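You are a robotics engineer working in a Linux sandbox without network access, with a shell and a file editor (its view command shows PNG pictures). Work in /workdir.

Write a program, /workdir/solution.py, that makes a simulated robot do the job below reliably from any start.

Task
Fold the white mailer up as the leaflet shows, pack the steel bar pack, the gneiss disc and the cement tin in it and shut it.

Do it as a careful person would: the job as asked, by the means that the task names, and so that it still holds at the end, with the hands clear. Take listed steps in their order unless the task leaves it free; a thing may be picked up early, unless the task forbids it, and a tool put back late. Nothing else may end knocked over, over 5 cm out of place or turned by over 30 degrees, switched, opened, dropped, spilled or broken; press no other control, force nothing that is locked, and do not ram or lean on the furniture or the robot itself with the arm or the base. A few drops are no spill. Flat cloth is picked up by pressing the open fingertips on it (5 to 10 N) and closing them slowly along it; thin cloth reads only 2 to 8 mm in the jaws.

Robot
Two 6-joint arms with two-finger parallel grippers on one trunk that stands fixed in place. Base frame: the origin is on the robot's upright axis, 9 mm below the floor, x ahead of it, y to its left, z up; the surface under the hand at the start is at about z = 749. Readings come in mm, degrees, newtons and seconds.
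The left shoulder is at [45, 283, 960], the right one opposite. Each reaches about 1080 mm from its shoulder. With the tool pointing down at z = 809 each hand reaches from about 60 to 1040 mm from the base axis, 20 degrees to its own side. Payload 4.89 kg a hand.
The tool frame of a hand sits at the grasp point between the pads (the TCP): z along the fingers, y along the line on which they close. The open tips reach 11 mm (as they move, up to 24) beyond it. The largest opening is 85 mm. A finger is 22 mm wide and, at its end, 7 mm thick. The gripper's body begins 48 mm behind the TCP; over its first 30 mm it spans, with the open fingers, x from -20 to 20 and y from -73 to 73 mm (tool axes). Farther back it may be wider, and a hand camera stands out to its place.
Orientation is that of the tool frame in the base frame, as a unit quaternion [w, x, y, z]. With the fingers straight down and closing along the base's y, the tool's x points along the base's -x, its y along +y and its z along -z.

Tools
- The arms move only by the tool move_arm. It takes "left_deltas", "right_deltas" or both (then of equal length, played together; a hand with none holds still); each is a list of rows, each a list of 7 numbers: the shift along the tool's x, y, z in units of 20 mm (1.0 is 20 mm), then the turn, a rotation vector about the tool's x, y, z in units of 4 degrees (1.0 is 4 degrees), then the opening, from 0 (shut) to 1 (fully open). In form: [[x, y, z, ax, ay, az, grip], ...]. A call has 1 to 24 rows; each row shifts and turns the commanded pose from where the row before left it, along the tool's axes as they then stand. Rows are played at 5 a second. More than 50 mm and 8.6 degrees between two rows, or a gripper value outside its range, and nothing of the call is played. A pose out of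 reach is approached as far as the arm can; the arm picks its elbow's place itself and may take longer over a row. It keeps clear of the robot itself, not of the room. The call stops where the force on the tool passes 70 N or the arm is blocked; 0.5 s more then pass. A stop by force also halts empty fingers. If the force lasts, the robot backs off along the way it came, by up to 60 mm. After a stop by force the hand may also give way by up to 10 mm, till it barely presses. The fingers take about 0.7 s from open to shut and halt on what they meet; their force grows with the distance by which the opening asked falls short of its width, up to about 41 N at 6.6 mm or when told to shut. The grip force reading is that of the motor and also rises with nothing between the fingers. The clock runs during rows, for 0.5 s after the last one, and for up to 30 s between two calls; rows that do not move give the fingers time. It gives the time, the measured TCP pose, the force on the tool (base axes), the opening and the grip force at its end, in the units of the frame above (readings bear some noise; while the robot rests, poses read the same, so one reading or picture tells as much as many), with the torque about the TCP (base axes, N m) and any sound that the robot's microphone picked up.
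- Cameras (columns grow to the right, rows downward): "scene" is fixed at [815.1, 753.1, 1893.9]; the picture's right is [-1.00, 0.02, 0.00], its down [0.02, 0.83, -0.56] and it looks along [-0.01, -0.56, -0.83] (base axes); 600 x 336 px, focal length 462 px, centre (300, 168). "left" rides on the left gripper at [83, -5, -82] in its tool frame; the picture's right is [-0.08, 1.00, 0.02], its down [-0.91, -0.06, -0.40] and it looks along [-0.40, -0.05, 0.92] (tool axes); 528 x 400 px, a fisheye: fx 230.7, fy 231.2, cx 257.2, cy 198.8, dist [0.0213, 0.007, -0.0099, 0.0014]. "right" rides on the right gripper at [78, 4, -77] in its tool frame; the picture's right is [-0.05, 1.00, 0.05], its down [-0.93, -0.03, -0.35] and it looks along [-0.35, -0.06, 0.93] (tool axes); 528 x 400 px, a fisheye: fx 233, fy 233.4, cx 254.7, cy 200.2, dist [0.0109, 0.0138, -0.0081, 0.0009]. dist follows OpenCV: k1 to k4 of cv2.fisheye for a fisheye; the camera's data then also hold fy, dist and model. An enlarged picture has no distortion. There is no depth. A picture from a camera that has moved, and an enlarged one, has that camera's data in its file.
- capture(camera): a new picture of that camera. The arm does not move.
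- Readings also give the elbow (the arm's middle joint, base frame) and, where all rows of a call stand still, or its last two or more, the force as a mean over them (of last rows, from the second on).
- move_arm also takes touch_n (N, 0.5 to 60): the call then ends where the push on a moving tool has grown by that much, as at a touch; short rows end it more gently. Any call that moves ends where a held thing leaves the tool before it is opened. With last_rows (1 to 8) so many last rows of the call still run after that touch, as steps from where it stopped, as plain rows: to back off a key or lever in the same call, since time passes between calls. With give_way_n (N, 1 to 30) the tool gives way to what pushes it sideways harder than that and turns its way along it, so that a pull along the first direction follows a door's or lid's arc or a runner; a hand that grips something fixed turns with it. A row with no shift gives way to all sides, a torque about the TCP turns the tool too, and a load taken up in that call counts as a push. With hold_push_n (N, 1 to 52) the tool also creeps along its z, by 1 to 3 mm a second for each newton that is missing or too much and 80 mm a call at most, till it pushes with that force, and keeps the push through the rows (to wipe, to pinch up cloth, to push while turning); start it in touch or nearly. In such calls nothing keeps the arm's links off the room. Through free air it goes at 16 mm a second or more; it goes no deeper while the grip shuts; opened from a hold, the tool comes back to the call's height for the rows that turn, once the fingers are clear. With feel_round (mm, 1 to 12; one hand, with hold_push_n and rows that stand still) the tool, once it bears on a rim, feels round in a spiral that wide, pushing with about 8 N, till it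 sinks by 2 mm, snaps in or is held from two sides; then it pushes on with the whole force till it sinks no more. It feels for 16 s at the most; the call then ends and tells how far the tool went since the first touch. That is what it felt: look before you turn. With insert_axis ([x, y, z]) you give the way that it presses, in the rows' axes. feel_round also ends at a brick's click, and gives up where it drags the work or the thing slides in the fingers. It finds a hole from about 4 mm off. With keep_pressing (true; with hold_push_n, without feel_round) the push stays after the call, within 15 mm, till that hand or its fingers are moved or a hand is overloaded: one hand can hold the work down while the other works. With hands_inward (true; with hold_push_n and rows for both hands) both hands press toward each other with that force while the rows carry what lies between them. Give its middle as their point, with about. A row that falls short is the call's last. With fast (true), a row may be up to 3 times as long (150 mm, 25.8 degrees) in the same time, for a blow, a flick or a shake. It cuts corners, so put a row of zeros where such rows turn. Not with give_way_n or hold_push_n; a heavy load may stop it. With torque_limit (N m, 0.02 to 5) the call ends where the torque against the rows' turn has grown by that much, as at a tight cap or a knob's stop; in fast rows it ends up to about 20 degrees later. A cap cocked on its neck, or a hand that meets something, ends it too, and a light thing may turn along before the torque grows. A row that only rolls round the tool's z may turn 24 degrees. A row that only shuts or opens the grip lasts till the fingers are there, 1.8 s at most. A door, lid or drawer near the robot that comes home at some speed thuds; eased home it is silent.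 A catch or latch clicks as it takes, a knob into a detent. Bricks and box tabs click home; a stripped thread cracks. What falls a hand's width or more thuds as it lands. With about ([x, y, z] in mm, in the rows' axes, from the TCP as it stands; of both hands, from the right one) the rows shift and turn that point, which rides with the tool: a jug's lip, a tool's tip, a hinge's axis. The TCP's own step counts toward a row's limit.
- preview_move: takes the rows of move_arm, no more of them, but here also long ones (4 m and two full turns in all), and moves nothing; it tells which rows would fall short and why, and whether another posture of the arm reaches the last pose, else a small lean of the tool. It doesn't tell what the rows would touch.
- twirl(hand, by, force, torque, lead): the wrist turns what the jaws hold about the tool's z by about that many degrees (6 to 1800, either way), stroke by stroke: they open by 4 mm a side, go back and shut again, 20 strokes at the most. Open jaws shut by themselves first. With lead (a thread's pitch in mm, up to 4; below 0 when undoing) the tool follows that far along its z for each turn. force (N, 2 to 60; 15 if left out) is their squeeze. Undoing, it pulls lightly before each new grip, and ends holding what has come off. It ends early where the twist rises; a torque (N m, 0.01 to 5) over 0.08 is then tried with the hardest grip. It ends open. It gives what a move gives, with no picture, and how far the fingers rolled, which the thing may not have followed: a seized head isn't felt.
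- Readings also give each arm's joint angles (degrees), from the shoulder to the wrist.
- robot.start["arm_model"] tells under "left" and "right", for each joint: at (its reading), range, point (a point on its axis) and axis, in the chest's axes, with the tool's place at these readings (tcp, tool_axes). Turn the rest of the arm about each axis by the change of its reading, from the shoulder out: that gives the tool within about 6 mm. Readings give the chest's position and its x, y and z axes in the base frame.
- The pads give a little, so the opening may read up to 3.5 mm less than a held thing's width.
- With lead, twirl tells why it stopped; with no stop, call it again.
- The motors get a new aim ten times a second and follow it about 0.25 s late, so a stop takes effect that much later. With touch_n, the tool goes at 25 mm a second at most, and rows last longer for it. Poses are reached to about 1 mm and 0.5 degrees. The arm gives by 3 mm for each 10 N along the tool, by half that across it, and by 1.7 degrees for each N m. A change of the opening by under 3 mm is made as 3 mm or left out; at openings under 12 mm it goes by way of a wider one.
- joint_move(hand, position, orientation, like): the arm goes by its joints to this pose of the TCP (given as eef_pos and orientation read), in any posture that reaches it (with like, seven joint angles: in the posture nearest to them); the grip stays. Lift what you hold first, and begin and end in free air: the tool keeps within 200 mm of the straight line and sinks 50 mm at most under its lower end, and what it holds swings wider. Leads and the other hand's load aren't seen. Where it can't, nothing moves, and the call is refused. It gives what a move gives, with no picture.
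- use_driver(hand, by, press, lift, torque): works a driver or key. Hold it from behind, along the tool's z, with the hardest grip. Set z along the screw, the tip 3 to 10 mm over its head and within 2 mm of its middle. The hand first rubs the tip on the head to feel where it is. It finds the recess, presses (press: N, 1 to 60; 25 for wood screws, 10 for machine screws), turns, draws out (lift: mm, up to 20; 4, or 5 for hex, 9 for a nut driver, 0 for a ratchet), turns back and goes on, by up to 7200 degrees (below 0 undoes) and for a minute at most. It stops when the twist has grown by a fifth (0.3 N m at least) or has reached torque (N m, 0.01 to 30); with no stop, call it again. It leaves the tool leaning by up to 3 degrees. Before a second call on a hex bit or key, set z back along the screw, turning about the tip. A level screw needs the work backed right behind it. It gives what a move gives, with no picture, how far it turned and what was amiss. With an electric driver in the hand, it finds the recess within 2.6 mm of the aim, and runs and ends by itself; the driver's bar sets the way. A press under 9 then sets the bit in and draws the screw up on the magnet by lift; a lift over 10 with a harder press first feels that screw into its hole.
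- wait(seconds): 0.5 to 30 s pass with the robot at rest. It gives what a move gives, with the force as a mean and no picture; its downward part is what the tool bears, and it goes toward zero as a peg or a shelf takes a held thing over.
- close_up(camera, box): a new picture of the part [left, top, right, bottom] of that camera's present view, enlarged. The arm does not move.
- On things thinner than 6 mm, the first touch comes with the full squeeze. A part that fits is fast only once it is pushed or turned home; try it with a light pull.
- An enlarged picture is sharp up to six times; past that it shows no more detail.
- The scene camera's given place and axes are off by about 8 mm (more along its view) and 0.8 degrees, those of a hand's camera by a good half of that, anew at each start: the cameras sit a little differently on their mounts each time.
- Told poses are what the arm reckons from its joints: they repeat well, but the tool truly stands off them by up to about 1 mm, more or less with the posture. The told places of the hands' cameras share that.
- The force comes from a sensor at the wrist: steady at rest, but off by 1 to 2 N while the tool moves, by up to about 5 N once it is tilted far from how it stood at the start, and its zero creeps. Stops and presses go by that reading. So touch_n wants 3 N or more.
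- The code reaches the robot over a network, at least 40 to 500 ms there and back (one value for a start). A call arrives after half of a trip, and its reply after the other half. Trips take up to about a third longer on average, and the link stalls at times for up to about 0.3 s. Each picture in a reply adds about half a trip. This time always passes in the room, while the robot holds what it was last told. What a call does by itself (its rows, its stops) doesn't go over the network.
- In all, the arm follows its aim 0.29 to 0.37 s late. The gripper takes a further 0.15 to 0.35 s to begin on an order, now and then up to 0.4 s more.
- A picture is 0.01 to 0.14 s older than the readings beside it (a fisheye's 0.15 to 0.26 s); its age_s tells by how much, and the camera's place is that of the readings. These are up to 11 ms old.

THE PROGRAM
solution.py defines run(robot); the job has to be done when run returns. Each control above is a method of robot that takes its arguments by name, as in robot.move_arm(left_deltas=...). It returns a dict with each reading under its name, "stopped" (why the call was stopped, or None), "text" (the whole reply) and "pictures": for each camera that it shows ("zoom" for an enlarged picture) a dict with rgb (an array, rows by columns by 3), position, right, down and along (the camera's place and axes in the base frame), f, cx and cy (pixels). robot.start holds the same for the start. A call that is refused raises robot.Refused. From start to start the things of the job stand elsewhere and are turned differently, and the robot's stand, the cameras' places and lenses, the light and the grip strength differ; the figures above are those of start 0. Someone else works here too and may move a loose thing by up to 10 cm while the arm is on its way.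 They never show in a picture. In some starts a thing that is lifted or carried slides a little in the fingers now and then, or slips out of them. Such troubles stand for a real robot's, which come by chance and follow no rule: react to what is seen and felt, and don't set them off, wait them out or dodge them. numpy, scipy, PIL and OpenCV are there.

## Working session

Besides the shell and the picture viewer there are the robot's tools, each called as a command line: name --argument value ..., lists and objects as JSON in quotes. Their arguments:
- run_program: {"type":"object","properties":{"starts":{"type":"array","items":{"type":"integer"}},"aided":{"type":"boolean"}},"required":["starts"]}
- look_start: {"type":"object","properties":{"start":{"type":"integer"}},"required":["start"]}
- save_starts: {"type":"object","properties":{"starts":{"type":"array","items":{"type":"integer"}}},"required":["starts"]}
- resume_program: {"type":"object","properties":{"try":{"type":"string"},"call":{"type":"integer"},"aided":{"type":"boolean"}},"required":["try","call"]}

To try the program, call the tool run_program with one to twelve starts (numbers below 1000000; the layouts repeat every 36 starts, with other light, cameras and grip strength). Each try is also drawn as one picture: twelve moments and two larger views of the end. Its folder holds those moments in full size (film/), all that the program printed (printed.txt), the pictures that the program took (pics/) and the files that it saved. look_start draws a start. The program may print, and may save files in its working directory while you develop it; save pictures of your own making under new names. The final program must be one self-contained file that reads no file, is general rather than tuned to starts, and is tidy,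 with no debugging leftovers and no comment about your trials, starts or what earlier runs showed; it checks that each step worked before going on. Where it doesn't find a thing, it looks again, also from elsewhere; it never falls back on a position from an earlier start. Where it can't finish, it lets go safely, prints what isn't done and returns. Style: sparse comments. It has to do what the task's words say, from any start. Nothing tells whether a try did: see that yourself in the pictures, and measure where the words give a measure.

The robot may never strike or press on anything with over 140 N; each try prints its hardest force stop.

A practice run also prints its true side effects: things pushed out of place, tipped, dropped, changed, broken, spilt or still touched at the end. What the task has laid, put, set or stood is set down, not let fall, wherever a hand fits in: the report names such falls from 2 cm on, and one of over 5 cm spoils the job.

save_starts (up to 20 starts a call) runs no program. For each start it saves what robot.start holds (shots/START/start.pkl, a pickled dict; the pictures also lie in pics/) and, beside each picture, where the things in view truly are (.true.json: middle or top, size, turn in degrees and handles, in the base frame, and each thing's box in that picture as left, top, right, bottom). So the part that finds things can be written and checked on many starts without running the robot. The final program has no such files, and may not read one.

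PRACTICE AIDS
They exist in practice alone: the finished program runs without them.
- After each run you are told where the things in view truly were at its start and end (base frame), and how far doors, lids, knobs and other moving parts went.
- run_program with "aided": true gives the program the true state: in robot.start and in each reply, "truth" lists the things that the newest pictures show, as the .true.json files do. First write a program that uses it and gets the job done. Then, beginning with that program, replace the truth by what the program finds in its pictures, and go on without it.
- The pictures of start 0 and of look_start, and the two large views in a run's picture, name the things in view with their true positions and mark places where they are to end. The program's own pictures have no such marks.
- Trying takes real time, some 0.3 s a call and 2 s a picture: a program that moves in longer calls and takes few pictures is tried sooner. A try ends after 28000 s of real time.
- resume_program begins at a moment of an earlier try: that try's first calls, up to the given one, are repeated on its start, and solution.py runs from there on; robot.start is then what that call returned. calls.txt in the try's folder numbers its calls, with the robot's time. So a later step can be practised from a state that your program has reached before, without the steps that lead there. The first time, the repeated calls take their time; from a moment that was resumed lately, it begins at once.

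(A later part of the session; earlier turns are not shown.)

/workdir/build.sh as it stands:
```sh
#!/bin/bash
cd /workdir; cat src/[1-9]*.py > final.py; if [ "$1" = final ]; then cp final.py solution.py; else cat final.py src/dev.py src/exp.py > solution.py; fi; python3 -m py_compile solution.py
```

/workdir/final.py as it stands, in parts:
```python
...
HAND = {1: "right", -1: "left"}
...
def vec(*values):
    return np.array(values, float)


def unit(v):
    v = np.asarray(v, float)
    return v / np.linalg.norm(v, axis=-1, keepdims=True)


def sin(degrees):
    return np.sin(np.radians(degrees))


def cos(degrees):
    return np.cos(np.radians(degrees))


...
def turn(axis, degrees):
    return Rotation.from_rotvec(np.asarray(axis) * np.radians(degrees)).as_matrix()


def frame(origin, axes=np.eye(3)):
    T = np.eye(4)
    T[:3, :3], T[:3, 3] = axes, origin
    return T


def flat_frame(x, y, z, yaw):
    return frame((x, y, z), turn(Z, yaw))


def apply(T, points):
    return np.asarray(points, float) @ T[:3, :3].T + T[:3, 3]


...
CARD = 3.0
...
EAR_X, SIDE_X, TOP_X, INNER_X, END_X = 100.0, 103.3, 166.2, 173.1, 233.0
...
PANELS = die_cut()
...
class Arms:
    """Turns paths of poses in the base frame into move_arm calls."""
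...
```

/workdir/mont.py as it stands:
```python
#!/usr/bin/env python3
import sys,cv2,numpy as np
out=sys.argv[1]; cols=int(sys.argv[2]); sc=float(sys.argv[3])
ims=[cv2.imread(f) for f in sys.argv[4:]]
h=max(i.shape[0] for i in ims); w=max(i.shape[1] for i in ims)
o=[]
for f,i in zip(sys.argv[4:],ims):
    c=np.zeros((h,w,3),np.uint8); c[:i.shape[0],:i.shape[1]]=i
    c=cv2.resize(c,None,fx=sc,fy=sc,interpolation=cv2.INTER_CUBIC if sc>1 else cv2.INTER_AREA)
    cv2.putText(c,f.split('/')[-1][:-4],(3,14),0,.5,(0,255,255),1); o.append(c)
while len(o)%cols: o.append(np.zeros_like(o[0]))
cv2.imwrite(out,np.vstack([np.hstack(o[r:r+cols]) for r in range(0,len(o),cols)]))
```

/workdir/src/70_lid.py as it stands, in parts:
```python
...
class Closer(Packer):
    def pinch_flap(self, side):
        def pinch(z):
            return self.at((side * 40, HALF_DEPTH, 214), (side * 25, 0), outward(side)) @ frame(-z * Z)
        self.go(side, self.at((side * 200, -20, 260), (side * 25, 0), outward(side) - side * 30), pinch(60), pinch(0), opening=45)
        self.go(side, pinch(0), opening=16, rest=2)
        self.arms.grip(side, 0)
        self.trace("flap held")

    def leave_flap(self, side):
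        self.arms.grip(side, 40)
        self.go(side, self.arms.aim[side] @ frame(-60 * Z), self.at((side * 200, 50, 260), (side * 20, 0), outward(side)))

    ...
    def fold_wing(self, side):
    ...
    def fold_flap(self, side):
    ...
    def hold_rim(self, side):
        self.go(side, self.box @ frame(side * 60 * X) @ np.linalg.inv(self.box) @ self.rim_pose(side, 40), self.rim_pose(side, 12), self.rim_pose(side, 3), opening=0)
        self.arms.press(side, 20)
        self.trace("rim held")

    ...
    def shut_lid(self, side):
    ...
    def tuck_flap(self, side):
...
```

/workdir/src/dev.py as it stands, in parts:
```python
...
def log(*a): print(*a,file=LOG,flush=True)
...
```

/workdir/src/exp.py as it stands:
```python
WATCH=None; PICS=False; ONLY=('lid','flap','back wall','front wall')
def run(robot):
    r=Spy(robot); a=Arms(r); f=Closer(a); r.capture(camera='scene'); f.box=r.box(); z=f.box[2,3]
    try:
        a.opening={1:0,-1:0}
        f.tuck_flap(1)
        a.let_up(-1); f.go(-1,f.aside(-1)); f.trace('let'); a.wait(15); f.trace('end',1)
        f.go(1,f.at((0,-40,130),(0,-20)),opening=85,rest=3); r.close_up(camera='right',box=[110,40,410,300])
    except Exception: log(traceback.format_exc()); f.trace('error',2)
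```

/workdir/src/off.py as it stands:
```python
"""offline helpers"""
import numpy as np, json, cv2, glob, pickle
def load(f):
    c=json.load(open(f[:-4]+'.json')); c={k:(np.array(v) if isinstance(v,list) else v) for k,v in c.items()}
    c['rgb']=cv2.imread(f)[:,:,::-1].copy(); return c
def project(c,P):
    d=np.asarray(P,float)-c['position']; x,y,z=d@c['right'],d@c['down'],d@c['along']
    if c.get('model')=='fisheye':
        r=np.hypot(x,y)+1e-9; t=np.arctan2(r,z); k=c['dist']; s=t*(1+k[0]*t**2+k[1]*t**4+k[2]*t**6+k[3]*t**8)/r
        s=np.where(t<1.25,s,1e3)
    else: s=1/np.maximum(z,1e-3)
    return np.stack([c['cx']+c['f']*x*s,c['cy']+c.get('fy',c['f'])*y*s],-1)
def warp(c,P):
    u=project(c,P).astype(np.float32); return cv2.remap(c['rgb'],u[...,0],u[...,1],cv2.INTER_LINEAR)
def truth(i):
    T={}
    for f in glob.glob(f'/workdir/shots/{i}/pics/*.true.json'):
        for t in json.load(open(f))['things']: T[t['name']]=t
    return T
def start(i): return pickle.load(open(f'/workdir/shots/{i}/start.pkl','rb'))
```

View /workdir/runs/029_start0/pics/306_zoom.png

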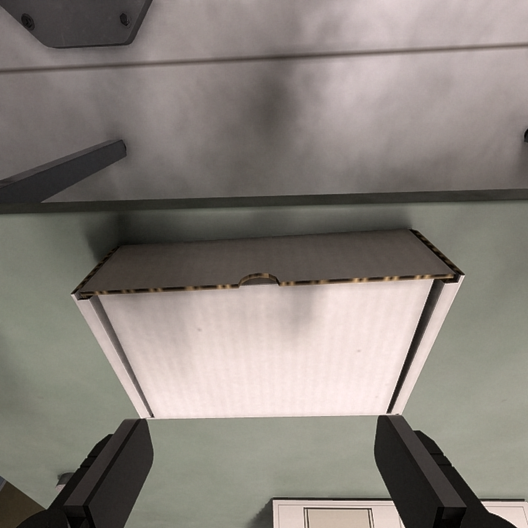

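```bash
cd /workdir
python3 - <<'EOF'
import cv2,numpy as np
ims=[cv2.resize(cv2.imread(f'/workdir/shots/{i}/pics/000_scene.png'),None,fx=.55,fy=.55,interpolation=cv2.INTER_AREA) for i in range(36)]
for i,m in enumerate(ims): cv2.putText(m,str(i),(3,14),0,.5,(0,255,255),1)
cv2.imwrite('/workdir/pics/m.png',np.vstack([np.hstack(ims[r:r+6]) for r in range(0,36,6)]))
EOF
```

```text
(no output)
```

View /workdir/pics/m.png

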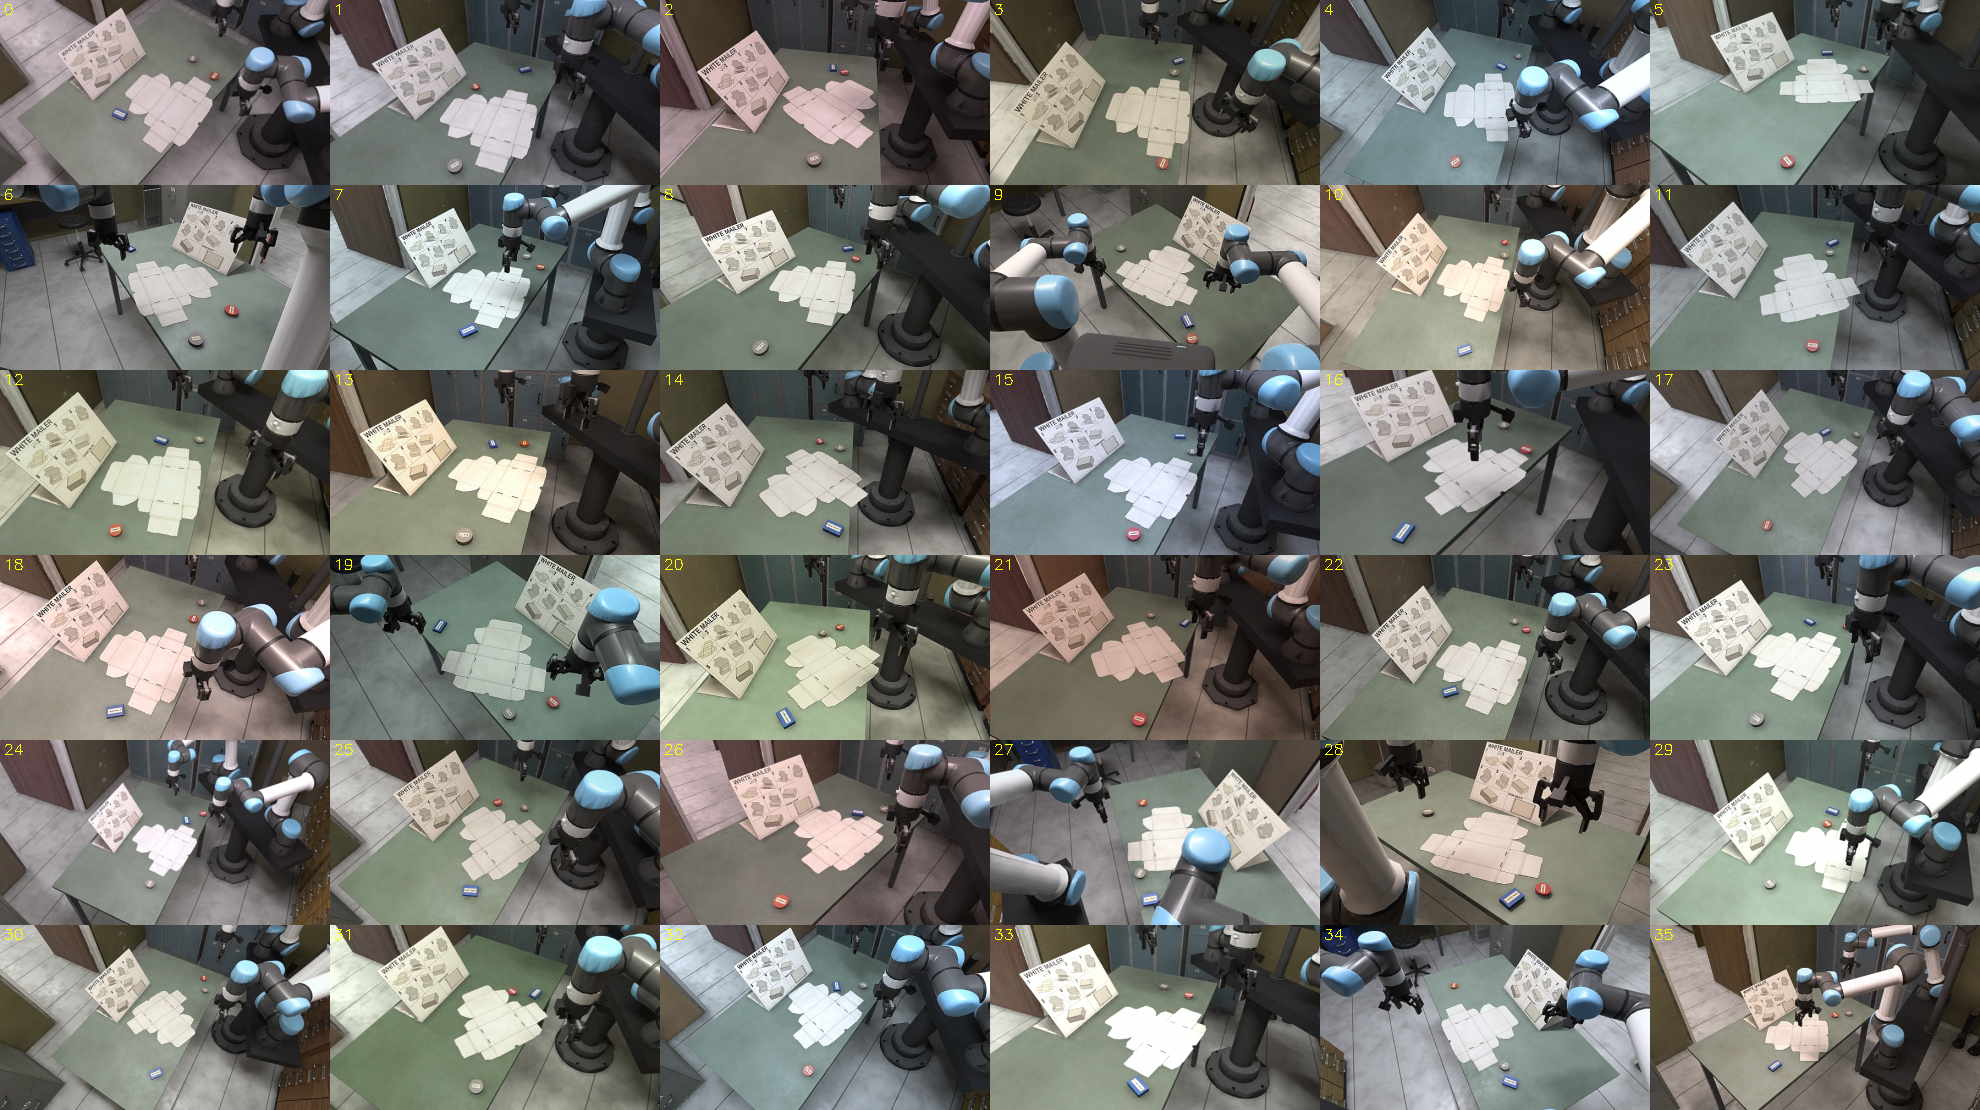

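```bash
cd /workdir && cat shots/0/pics/000_left.json | tr -d ' \n'; echo; cat runs/029_start0/pics/306_zoom.json | tr -d ' \n'; ./mont.py pics/m.png 4 0.8 shots/{2,22,29,35}/pics/000_left.png shots/{2,22,29,35}/pics/000_right.png shots/{19,21,4,33}/pics/000_right.png
```

```text
{"position":[424.3,230.2,1099.4],"right":[0.0783,0.9968,-0.0174],"down":[0.9143,-0.0649,0.3997],"along":[0.3973,-0.0472,-0.9165],"f":230.7,"cx":257.2,"cy":198.8,"fy":231.2,"dist":[0.0213,0.007,-0.0099,0.0014],"model":"fisheye","age_s":0.181}
{"position":[490.5,83.7,947.9],"right":[0.7046,0.709,-0.0297],"down":[0.5541,-0.5234,0.6474],"along":[0.4434,-0.4726,-0.7616],"f":289.1,"cx":250.7,"cy":328.8,"age_s":0.169}
```

View /workdir/pics/m.png

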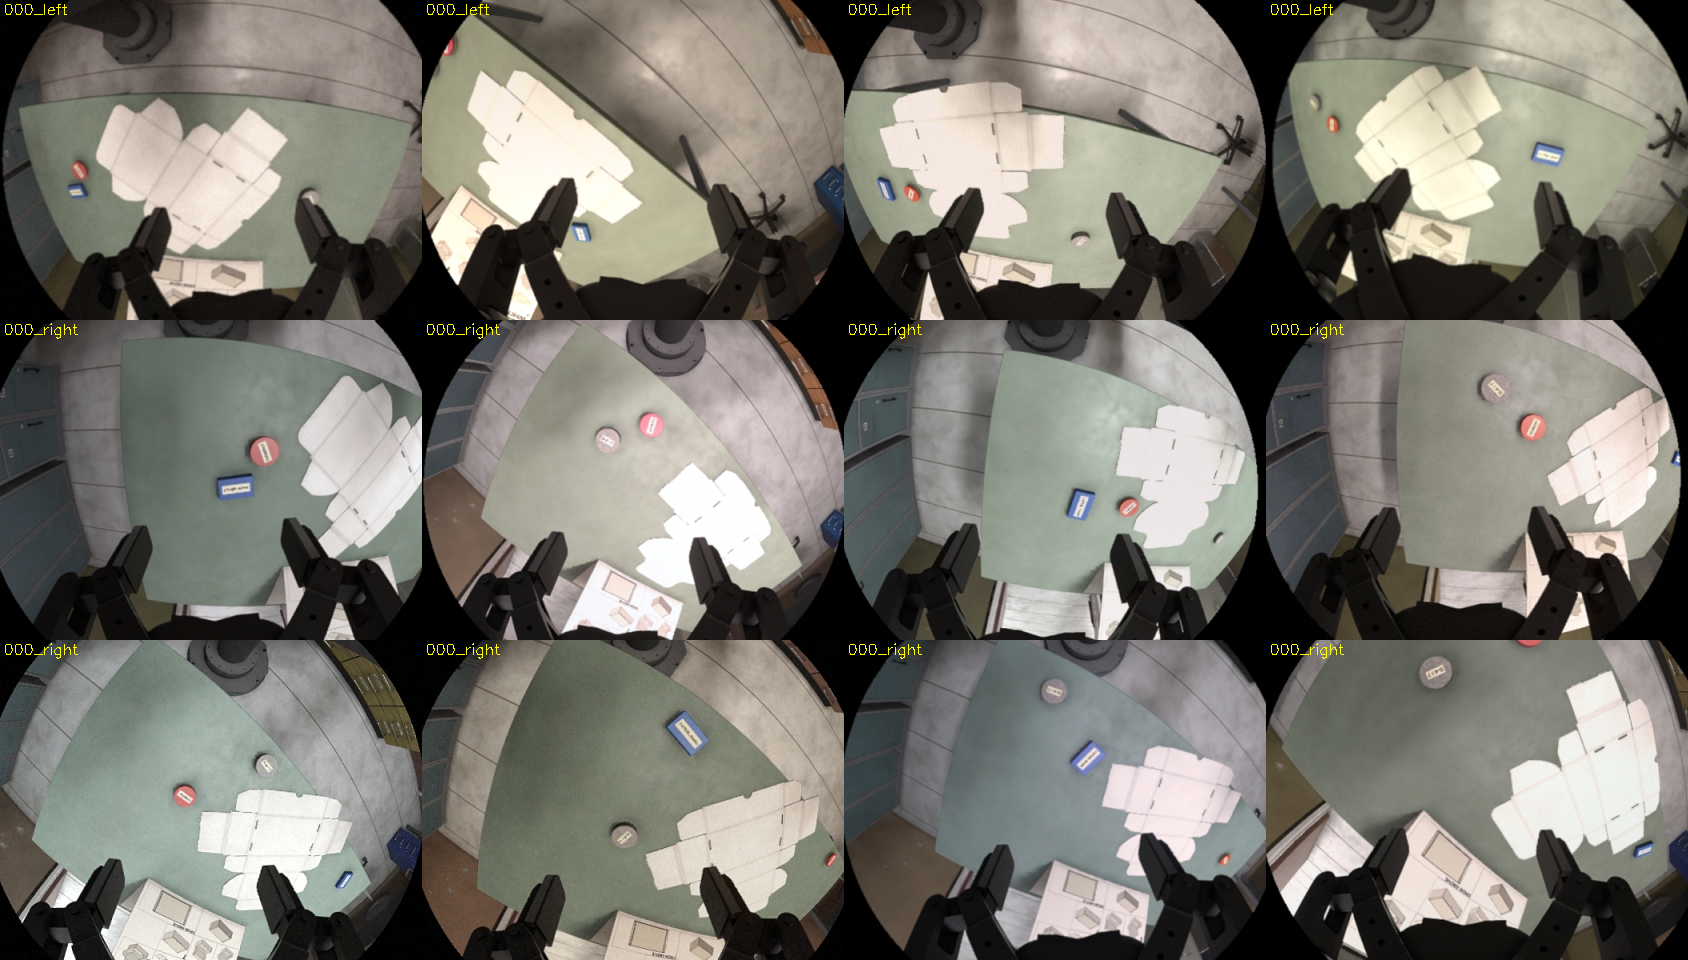

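```bash
cd /workdir && cat > src/30_eyes.py <<'EOF'


# ---------------------------------------------------------------- seeing

def brightness(rgb):
    return np.log(rgb.mean(-1) + 8)


def tint(rgb, red, green, blue):
    return np.log(rgb + 8) @ np.float32([red, green, blue])


def greenness(rgb):
    return tint(rgb, -0.7, 1, -0.3)


def blurred(image, sigma):
    """A Gaussian blur that passes over unseen (NaN) cells."""
    seen = np.isfinite(image)
    total, weight = (cv2.GaussianBlur(np.float32(a), (0, 0), sigma) for a in (np.where(seen, image, 0), seen))
    return np.where(seen, total / np.maximum(weight, 1e-6), np.nan)


def grid(T, xs, ys, step):
    """Points in the xy plane of a frame: rows go along y, columns along x."""
    x, y = np.meshgrid(np.arange(*xs, step), np.arange(*ys, step))
    return apply(T, np.stack([x, y, 0 * x], -1))


class View:
    """A hand camera's picture. Its mount holds how far the camera truly sits off its told place."""

    def __init__(self, picture, side, mount):
        self.lens, self.side, self.mount = picture, side, mount
        self.told = frame(picture["position"], np.column_stack([picture[k] for k in ("right", "down", "along")]))
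        self.rgb = np.float32(picture["rgb"])
        grey = self.rgb.max(-1)
        dark = np.uint8(grey < 0.3 * np.percentile(grey, 80))
        black = cv2.morphologyEx(dark, cv2.MORPH_OPEN, np.ones((7, 7), np.uint8))
        labels = ndimage.label(black)[0]
        hidden = np.isin(labels, labels[-1][labels[-1] > 0])
        self.rgb[ndimage.binary_dilation(hidden, iterations=4)] = np.nan

    def pose(self, mount=None):
        mount = self.mount if mount is None else mount
        return self.told @ frame(mount[:3], turn(mount[3:], 1))

    def pixels(self, points, mount=None):
        lens = self.lens
        x, y, z = np.moveaxis(apply(np.linalg.inv(self.pose(mount)), points), -1, 0)
        r = np.hypot(x, y) + 1e-9
        angle = np.minimum(np.arctan2(r, z), 1.5)
        scale = angle * np.polyval([*lens["dist"][::-1], 1], angle ** 2) / r
        return np.stack([lens["cx"] + lens["f"] * x * scale, lens["cy"] + lens["fy"] * y * scale], -1)

    def colours(self, points):
        """The colours at a two-dimensional array of points; NaN where they are not seen."""
        at = np.float32(self.pixels(points))
        return cv2.remap(self.rgb, at[..., 0], at[..., 1], cv2.INTER_LINEAR, borderValue=(np.nan,) * 3)


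def free_edges(spacing=7.0):
    """For each panel, points on the flat blank's outline and the outward normals there."""
    outlines = {name: np.float32(panel[3]) for name, panel in PANELS.items()}

    def clear(point):
        return all(cv2.pointPolygonTest(o, tuple(map(float, point)), True) < -5 for o in outlines.values())
    edges = {}
    for name, outline in outlines.items():
        samples = []
        for a, b in zip(outline, np.roll(outline, -1, 0)):
            count = int(round(np.linalg.norm(b - a) / spacing))
            normal = unit([b[1] - a[1], a[0] - b[0]])
            samples += [(*p, CARD, *normal, 0) for p in a + np.outer((np.arange(count) + 0.5) / max(count, 1), b - a)
                        if clear(p + 6 * normal) and not (abs(p[0]) > END_X - 0.1 and 16 < abs(p[1]) < 48)]
        edges[name] = np.reshape(samples, (-1, 2, 3))
    return edges


EDGES = free_edges()


def outline_of(names):
    return np.concatenate([EDGES[name] for name in names])


def search_outline(views, outline, around, reach, yaws, step=5.0):
    """The frame within reach of another, turned by one of the yaws, where a bright outline fits best."""
    half = int(np.ceil(np.abs(outline[:, 0, :2]).max() * 1.1 / step))
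    size = (int(reach / step) + half) * step
    cells = grid(around, (-size, size + 1), (-size, size + 1), step)
    field = 0
    for view in views:
        slope = np.stack(np.gradient(blurred(brightness(view.colours(cells)), 1.2))[::-1], -1)
        field = field - np.nan_to_num(slope / (np.linalg.norm(slope, axis=-1, keepdims=True) + 0.02))
    fits = []
    for yaw in yaws:
        points, normals = np.moveaxis(outline @ turn(Z, yaw).T, 1, 0)
        template = np.zeros((2 * half + 1, 2 * half + 1, 2), np.float32)
        column, row = np.clip(np.round(points[:, :2] / step).astype(int) + half, 0, 2 * half).T
        np.add.at(template, (row, column), normals[:, :2])
        _, score, _, at = cv2.minMaxLoc(cv2.matchTemplate(np.float32(field), template, cv2.TM_CCORR))
        fits.append((score, *((vec(*at) + half) * step - size), 0, yaw))
    return around @ flat_frame(*max(fits)[1:])


class Sighting:
    """Where a view shows the edges that an outline, laid in a frame, leads one to expect."""

    def __init__(self, view, T, outline, reach, feature=brightness, least=0.08):
        points, normals = apply(T, outline[:, 0]), outline[:, 1] @ T[:3, :3].T
        at = view.pixels(points)
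        along = unit(view.pixels(points + np.cross(Z, normals)) - at + 1e-9)
        across = along[:, ::-1] * (1, -1)
        scale = ((view.pixels(points + normals) - at) * across).sum(-1)
        across *= np.sign(scale)[:, None]
        offsets = np.arange(-24, 24.1, 0.25)
        lines = np.float32(at[:, None] + offsets[:, None] * across[:, None])
        rgb = cv2.remap(view.rgb, lines[..., 0], lines[..., 1], cv2.INTER_LINEAR, borderValue=(np.nan,) * 3)
        level = np.exp(feature(rgb))
        drop = np.nan_to_num(-ndimage.gaussian_filter1d(level, 4, order=1, truncate=3))
        drop[abs(offsets) > np.maximum(reach * abs(scale), 2)[:, None]] = 0
        rows, best = np.arange(len(at)), np.clip(drop.argmax(1), 1, len(offsets) - 2)
        self.visible = np.isfinite(level[:, abs(offsets) < 5]).all(1)
        found = (15 * drop[rows, best] > least * level[rows, best]) & (drop[rows, best - 1] > 0) & (drop[rows, best + 1] > 0)
        found &= self.visible
        self.view, self.points, self.pixels, self.across = view, outline[found, 0], lines[rows, best][found], across[found]

    def misses(self, T, mount=None):
        return ((self.view.pixels(apply(T, self.points), mount) - self.pixels) * self.across).sum(-1)


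def settle(views, T, outline, reaches=(12, 5, 3), **edge):
    """Slides and turns a frame till its outline lies on the edges seen. Also gives the share that agrees."""
    for reach in reaches:
        seen = [Sighting(view, T, outline, reach, **edge) for view in views]

        def misses(p):
            return np.concatenate([s.misses(T @ flat_frame(p[0], p[1], 0, p[2])) for s in seen] + [p / 20])
        fit = least_squares(misses, np.zeros(3), loss="cauchy", f_scale=0.3 + reach / 8)
        T = T @ flat_frame(*fit.x[:2], 0, fit.x[2])
    return T, (abs(fit.fun[:-3]) < 2).sum() / max(sum(s.visible.sum() for s in seen), len(outline) / 2)
EOF
cat >> src/off.py <<'EOF'
def true_box(i):
    import final
    m=truth(i)['white mailer']; return final.flat_frame(*m['centre'][:2],m['foot_top_z'][0],m['yaw'])
def start_views(i):
    import final
    s=start(i); return [final.View(s['pictures'][final.HAND[h]],h,np.zeros(6)) for h in(-1,1)]
def xyyaw(T): return np.r_[T[:3,3],np.degrees(np.arctan2(T[1,0],T[0,0]))]
EOF
./build.sh; cat > /tmp/t.py <<'EOF'
import sys,time; sys.path[:0]=['/workdir/src','/workdir']
from off import *; from final import *
np.set_printoptions(precision=1,suppress=True,linewidth=200)
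O=outline_of(PANELS); print(len(O))
for i in range(36):
    V=start_views(i); B=true_box(i); t=time.time()
    T=search_outline(V,O,flat_frame(680,200,740,0),450,range(0,360,4),6.); t=time.time()-t
    o=[]
    T[2,3]=B[2,3]
    for v in V:
        S,q=settle([v],T,O); s=Sighting(v,S,O,3); o.append('%s q%.2f n%d rms%.2f'%(xyyaw(np.linalg.inv(B)@S)[[0,1,3]],q,len(s.points),np.median(abs(s.misses(S)))*1.5))
    print(i,'%.1fs'%t,xyyaw(np.linalg.inv(B)@T)[[0,1,3]].round(),*o)
EOF
python3 /tmp/t.py
```

```text
220
0 0.3s [-11.   9.   0.] [-1.4  2.   0.2] q1.00 n193 rms0.38 [ 2.3 -0.4  0.4] q1.00 n190 rms0.38
1 0.3s [-10.   5.   0.] [0.3 1.7 0.2] q1.00 n195 rms0.75 [-7.3 -2.1 -0.3] q0.59 n113 rms0.75
2 0.3s [2. 3. 1.] [ 3.7  7.  -0.6] q0.79 n158 rms0.75 [-3.2  4.6  0.2] q0.98 n172 rms1.13
3 0.3s [ 1. -4. -1.] [ 1.2 -6.3 -0.1] q1.00 n162 rms0.38 [-1.7 -0.2 -0. ] q0.98 n199 rms1.13
4 0.3s [-2. -6. -0.] [-3.6 -1.6 -0.2] q0.99 n186 rms1.12 [-1.6  1.3 -0.2] q1.00 n194 rms0.75
5 0.3s [-2.  9. -1.] [-0.8  7.8  0.2] q0.62 n118 rms0.75 [2.4 4.5 0.2] q0.97 n180 rms0.38
6 0.3s [ 1.  8. -0.] [ 3.8 -2.4  0.4] q0.99 n185 rms0.75 [ 1.4 13.2 -1. ] q0.50 n112 rms0.75
7 0.3s [-1.  7.  1.] [-5.  -2.7 -0.4] q1.00 n196 rms0.38 [ 7.5  1.6 -0.2] q1.00 n220 rms0.19
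8 0.3s [10. -1. -1.] [ 7.4 -9.8  0.1] q0.95 n179 rms0.75 [ 6.2  8.6 -0.4] q0.77 n148 rms0.75
9 0.3s [ 5.  5. -1.] [ 1.6 -5.1 -0.6] q1.00 n179 rms0.37 [ 6.7  0.3 -0.8] q1.00 n186 rms0.37
10 0.3s [ 7. -7.  0.] [ 0.3 -6.7 -0.5] q0.51 n87 rms0.38 [ 8.6 -4.3 -0.6] q0.97 n192 rms0.38
11 0.3s [-7.  2.  1.] [ 3.2 -1.6  0.3] q0.99 n204 rms1.12 [-5.4  8.2 -0.1] q0.99 n202 rms0.38
12 0.3s [13. -3.  0.] [17.6 -7.5 -0.8] q0.98 n165 rms0.37 [4.3 2.1 0.1] q0.96 n190 rms0.75
13 0.3s [-2. -7. -1.] [ 1.7 -1.8  0.2] q0.87 n169 rms0.75 [ 1.1 -7.6  0.4] q0.99 n200 rms0.37
14 0.3s [8. 2. 2.] [0.2 0.2 0.5] q1.00 n196 rms0.75 [3.9 2.1 0.8] q0.95 n184 rms0.38
15 0.3s [-1.  1. -0.] [ 0.7 -6.5 -0.4] q0.91 n160 rms0.75 [ 2.5  5.7 -0.2] q0.99 n166 rms0.75
16 0.3s [-2.  8. -2.] [7.4 0.  0.1] q0.72 n138 rms0.75 [6.8 2.6 0.5] q0.95 n183 rms1.12
17 0.3s [ 4. -4.  1.] [ 5.4  0.6 -0.1] q1.00 n186 rms0.00 [ 0.5 -2.   0.7] q1.00 n194 rms0.37
18 0.3s [ 0.  6. -1.] [ 0.5  6.7 -0.4] q1.00 n191 rms0.37 [ 6.  -1.2 -0.6] q0.56 n105 rms0.38
19 0.3s [-6.  4.  0.] [-7.9  1.6 -0.4] q0.99 n189 rms0.75 [ 0.3  4.8 -0.6] q1.00 n194 rms0.75
20 0.3s [ 3. -0.  1.] [ 0.9 -1.6 -0.5] q0.99 n212 rms1.12 [-2.4  1.6 -0.6] q0.94 n174 rms0.37
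21 0.3s [-1. 11. -0.] [-5.7  1.5  0. ] q1.00 n196 rms0.37 [-3.9 -1.  -0.1] q0.90 n150 rms0.38
22 0.3s [0. 1. 1.] [ 1.5 -0.6  0. ] q1.00 n177 rms0.38 [2.3 3.4 0.4] q1.00 n193 rms1.12
23 0.3s [-6.  5. -1.] [ 1.9 -0.5  0.4] q1.00 n211 rms0.38 [-4.7  0.4  1.3] q0.56 n106 rms0.38
24 0.3s [-6. -1. -0.] [ 3.7 -1.4  0.4] q0.99 n195 rms0.75 [ 3.3 -6.1  0.2] q0.90 n186 rms1.50
25 0.3s [-5. -3. -0.] [-6.9 -3.5  0.5] q1.00 n190 rms0.75 [ 5.6 -1.4 -0.1] q0.68 n127 rms1.12
26 0.3s [-1. -8.  1.] [ 3.2 -0.3  0.1] q0.89 n156 rms0.37 [-1.6  0.6  0.6] q0.98 n189 rms0.38
27 0.3s [-1. -9. -1.] [-1.5 -8.7 -0.3] q0.99 n192 rms0.75 [5.6 0.1 0.1] q1.00 n175 rms0.37
28 0.3s [4. 2. 1.] [ 1.7 -6.6 -0.4] q0.98 n194 rms0.38 [-9.3 -4.6 -0.4] q0.87 n154 rms0.75
29 0.3s [-10.   4.   0.] [-2.9  1.7  0.4] q1.00 n199 rms0.38 [-6.5 -2.1  0.4] q0.61 n126 rms0.75
30 0.3s [-3. -6. -2.] [-4.  -6.5  0.1] q1.00 n195 rms0.75 [ 0.6 -3.5 -0.1] q0.99 n176 rms0.38
31 0.3s [-1. -2. -1.] [ 4.7 -6.7  0.6] q1.00 n179 rms0.37 [4.2 3.  0.1] q0.99 n185 rms0.38
32 0.3s [ 9.  4. -1.] [7.9 2.2 0.1] q0.87 n167 rms0.75 [ 7.6  9.1 -0.3] q0.85 n159 rms0.38
33 0.3s [7. 3. 2.] [2.4 3.1 0.2] q1.00 n189 rms1.12 [10.5  2.7  0.1] q1.00 n200 rms0.75
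34 0.3s [-4.  2.  1.] [-4.6 -2.1  0.1] q1.00 n188 rms0.38 [-5.1  5.7  0. ] q1.00 n202 rms0.75
35 0.3s [ 1. -7.  1.] [ 3.7 -5.1  0.3] q0.93 n184 rms0.75 [-3.9 -6.5 -0. ] q0.96 n204 rms0.75
```

```bash
cd /workdir && cat >> src/30_eyes.py <<'EOF'


def calibrate(views, T, height_spread):
    """Fits the flat blank's frame and both cameras' mounts to all the views of it."""
    mounts = {view.side: view.mount for view in views}
    outline, height = outline_of(PANELS), T[2, 3]
    for reach in (20, 10, 5, 3):
        seen = [Sighting(view, T, outline, reach) for view in views]

        def misses(p):
            trial = dict(zip(mounts, p[4:].reshape(-1, 6)))
            pixels = np.concatenate([s.misses(T @ flat_frame(*p[:4]), trial[s.view.side]) for s in seen])
            return np.r_[pixels / (1 + (pixels / (0.3 + reach / 8)) ** 2) ** 0.35, (T[2, 3] + p[2] - height) / height_spread,
                         (p[4:].reshape(-1, 6) / (4, 4, 4, 0.4, 0.4, 0.4)).ravel()]
        p = least_squares(misses, np.concatenate([np.zeros(4), *mounts.values()]), max_nfev=15).x
        T = T @ flat_frame(*p[:4])
        for mount, value in zip(mounts.values(), p[4:].reshape(-1, 6)):
            mount[:] = value
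    return T


def find_table(views, blank):
    """A frame at the right end of the table's near edge, with x along that edge, and the table's length."""
    step, centre = 4.0, apply(blank, (0, 60, 0))
    cells = grid(frame(centre), (-900, 900), (-900, 900), step)
    field = 0
    for view in views:
        slope = np.stack(np.gradient(blurred(greenness(view.colours(cells)), 1.5))[::-1], -1)
        field = field + np.nan_to_num(slope / (np.linalg.norm(slope, axis=-1, keepdims=True) + 0.006))
    offsets, field = (cells - centre)[..., :2].reshape(-1, 2), field.reshape(-1, 2)
    strong = np.linalg.norm(field, axis=1) > 0.25 * len(views)
    offsets, field = offsets[strong], field[strong]

    def border(inward, farthest):
        normal = vec(cos(inward), sin(inward))
        votes = np.histogram(-offsets @ normal, np.arange(40, farthest, step), weights=field @ normal)[0]
        votes = ndimage.gaussian_filter1d(votes, 1.5)
        return votes.max(), 40 + step * (votes.argmax() + 0.5), inward
    _, depth, inward = max(border(a, 600) for a in np.arange(-65, 30, 0.5))
    right, left = (border(inward + a, 900)[1] for a in (90, -90))
    return flat_frame(*centre, inward - 90) @ frame((right, -depth, 0)), right + left
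EOF
./build.sh; cat > /tmp/t.py <<'EOF'
import sys,time; sys.path[:0]=['/workdir/src','/workdir']
from off import *; from final import *
np.set_printoptions(precision=1,suppress=True,linewidth=200)
O=outline_of(PANELS); ims=[]; D={}
for i in range(36):
    V=start_views(i); B=true_box(i)
    T=search_outline(V,O,flat_frame(680,200,740,0),450,range(0,360,4),6.)
    T[2,3]=B[2,3]; T=calibrate(V,T,0.5)
    E,L=find_table(V,T); I=np.linalg.inv(E); D[i]=(E,L,B,[v.mount for v in V])
    print(i,xyyaw(np.linalg.inv(B)@T),'table',xyyaw(E).round(),L,'robot',apply(I,(0,0,0))[:2].round(),'com',apply(I@B,(0,60,0))[:2].round(),'yaw',xyyaw(I@B)[3].round())
    G=grid(E,(-1300,100),(-100,850),4.4); C=[v.colours(G) for v in V]
    w=[np.isfinite(c[...,:1])/np.linalg.norm(G-v.told[:3,3],axis=-1,keepdims=True)**8*1e20 for c,v in zip(C,V)]
    m=np.uint8((np.nan_to_num(C[0])*w[0]+np.nan_to_num(C[1])*w[1])/(w[0]+w[1]+1e-12))[::-1,:,::-1].copy()
    h=m.shape[0]; cv2.polylines(m,[np.int32([[(1300-L)/4.4,40],[(1300-L)/4.4,h-100/4.4],[1300/4.4,h-100/4.4],[1300/4.4,40]])],0,(0,0,255)); cv2.putText(m,str(i),(3,14),0,.5,(0,255,255),1); ims.append(m)
pickle.dump(D,open('/workdir/pics/tables.pkl','wb'))
cv2.imwrite('/workdir/pics/m.png',np.vstack([np.hstack(ims[r:r+6]) for r in range(0,36,6)]))
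EOF
python3 /tmp/t.py
```

```text
0 [1.5 0.5 0.1 0.3] table [ 231. -275.  749. -133.] 1196.0 robot [ -44. -357.] com [-631.  161.] yaw 5.0
1 [ 1.   0.4  0.2 -0.3] table [ 181. -232.  743. -136.] 1192.0 robot [ -33. -292.] com [-639.  169.] yaw 12.0
2 [ 0.2  1.2 -0.1  0. ] table [ 346. -156.  745.  -98.] 1200.0 robot [-109. -363.] com [-579.  219.] yaw -124.0
3 [ 0.7 -1.3  0.  -0.1] table [ 217. -269.  735. -132.] 1196.0 robot [ -52. -342.] com [-603.  175.] yaw 2.0
4 [ 0.3  0.3 -0.  -0.2] table [ 247. -277.  730. -124.] 1192.0 robot [ -91. -359.] com [-618.  181.] yaw 20.0
5 [4.9 3.6 0.2 0.1] table [ 223. -264.  732. -128.] 1196.0 robot [ -67. -339.] com [-488.  220.] yaw -54.0
6 [ 2.6 -1.8 -0.  -0.1] table [ 183. -234.  745. -137.] 1200.0 robot [ -26. -296.] com [-532.  200.] yaw -11.0
7 [ 0.8 -0.8  0.  -0.2] table [ 346. -100.  748.  -96.] 1196.0 robot [ -60. -355.] com [-631.  215.] yaw 11.0
8 [ 3.1  1.6 -0.1  0.2] table [ 215. -177.  731. -138.] 1192.0 robot [  44. -275.] com [-520.  203.] yaw 24.0
9 [ 3.1 -2.   0.  -0.6] table [ 264. -218.  746. -123.] 1204.0 robot [ -39. -340.] com [-634.  235.] yaw 20.0
10 [ 3.2 -1.4 -0.2 -0.8] table [ 259. -217.  730. -121.] 1188.0 robot [ -55. -333.] com [-602.  204.] yaw -3.0
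11 [ 3.6 -0.   0.1  0.1] table [ 244. -247.  744. -127.] 1192.0 robot [ -51. -343.] com [-652.  185.] yaw -62.0
12 [ 5.  -1.3  0.1 -0. ] table [ 212. -247.  734. -140.] 1196.0 robot [   1. -326.] com [-579.  211.] yaw 8.0
13 [ 1.1  0.7 -0.1  0.2] table [ 246. -256.  732. -127.] 1196.0 robot [ -57. -350.] com [-559.  169.] yaw -4.0
14 [-0.8  0.9  0.1  0.6] table [ 180. -297.  739. -144.] 1196.0 robot [ -32. -346.] com [-604.  183.] yaw 50.0
15 [-1.1  2.1 -0.1 -0.1] table [ 340. -154.  744. -102.] 1192.0 robot [ -76. -365.] com [-625.  176.] yaw -2.0
16 [7.1 1.  0.2 0.3] table [ 229. -277.  747. -126.] 1196.0 robot [ -90. -348.] com [-609.  182.] yaw -8.0
17 [ 3.8 -1.  -0.   0.3] table [ 187. -289.  731. -133.] 1192.0 robot [ -84. -334.] com [-561.  212.] yaw -20.0
18 [-0.3  4.4 -0.2 -0.2] table [ 258. -187.  746. -123.] 1200.0 robot [ -19. -318.] com [-630.  206.] yaw 4.0
19 [-1.4  1.3 -0.  -0.4] table [ 240. -270.  740. -128.] 1200.0 robot [ -65. -355.] com [-613.  189.] yaw 36.0
20 [ 1.3 -0.1 -0.  -0.4] table [ 182. -166.  734. -138.] 1188.0 robot [  26. -245.] com [-551.  183.] yaw -38.0
21 [-0.3  0.   0.1  0.1] table [ 266. -181.  748. -124.] 1192.0 robot [  -4. -322.] com [-590.  214.] yaw 48.0
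22 [3.  0.5 0.1 0.2] table [ 242. -269.  734. -130.] 1192.0 robot [ -48. -359.] com [-629.  214.] yaw -3.0
23 [3.1 4.3 0.1 0.6] table [ 225. -291.  744. -128.] 1196.0 robot [ -90. -356.] com [-577.  246.] yaw -7.0
24 [ 3.6 -0.6  0.1  0.1] table [ 180. -200.  748. -139.] 1188.0 robot [   5. -269.] com [-593.  191.] yaw -5.0
25 [2.7 0.1 0.  0.1] table [ 263. -184.  738. -124.] 1196.0 robot [  -8. -321.] com [-588.  215.] yaw -20.0
26 [-0.5  0.8  0.2  0.3] table [ 253. -248.  732. -123.] 1204.0 robot [ -73. -346.] com [-529.  249.] yaw -2.0
27 [ 1.8 -3.   0.  -0.2] table [ 306. -139.  734. -101.] 1200.0 robot [ -81. -327.] com [-641.  265.] yaw 78.0
28 [ 0.7 -4.   0.1 -0.4] table [ 332. -105.  745.  -96.] 1200.0 robot [ -67. -342.] com [-508.  245.] yaw 20.0
29 [-1.1 -0.6  0.1  0.2] table [ 292.  -50.  741. -100.] 1204.0 robot [  -1. -296.] com [-529.  167.] yaw 12.0
30 [-3.2 -4.  -0.   0.2] table [ 341. -115.  740. -105.] 1192.0 robot [ -22. -359.] com [-603.  248.] yaw 159.0
31 [ 4.1 -2.7 -0.   0.4] table [ 288. -161.  735. -121.] 1188.0 robot [  10. -329.] com [-600.  194.] yaw -30.0
32 [4.9 2.7 0.1 0.1] table [ 252. -263.  735. -128.] 1192.0 robot [ -52. -361.] com [-595.  224.] yaw -11.0
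33 [6.4 0.5 0.  0. ] table [ 373.  -29.  736. -140.] 952.0 robot [ 269. -260.] com [-372.  171.] yaw -9.0
34 [ 0.2  3.2 -0.   0.2] table [ 224. -222.  733. -136.] 1192.0 robot [   7. -315.] com [-558.  179.] yaw 3.0
35 [ 3.8 -5.8 -0.   0.1] table [321. -99. 733. -98.] 1200.0 robot [ -51. -333.] com [-613.  236.] yaw 42.0
```

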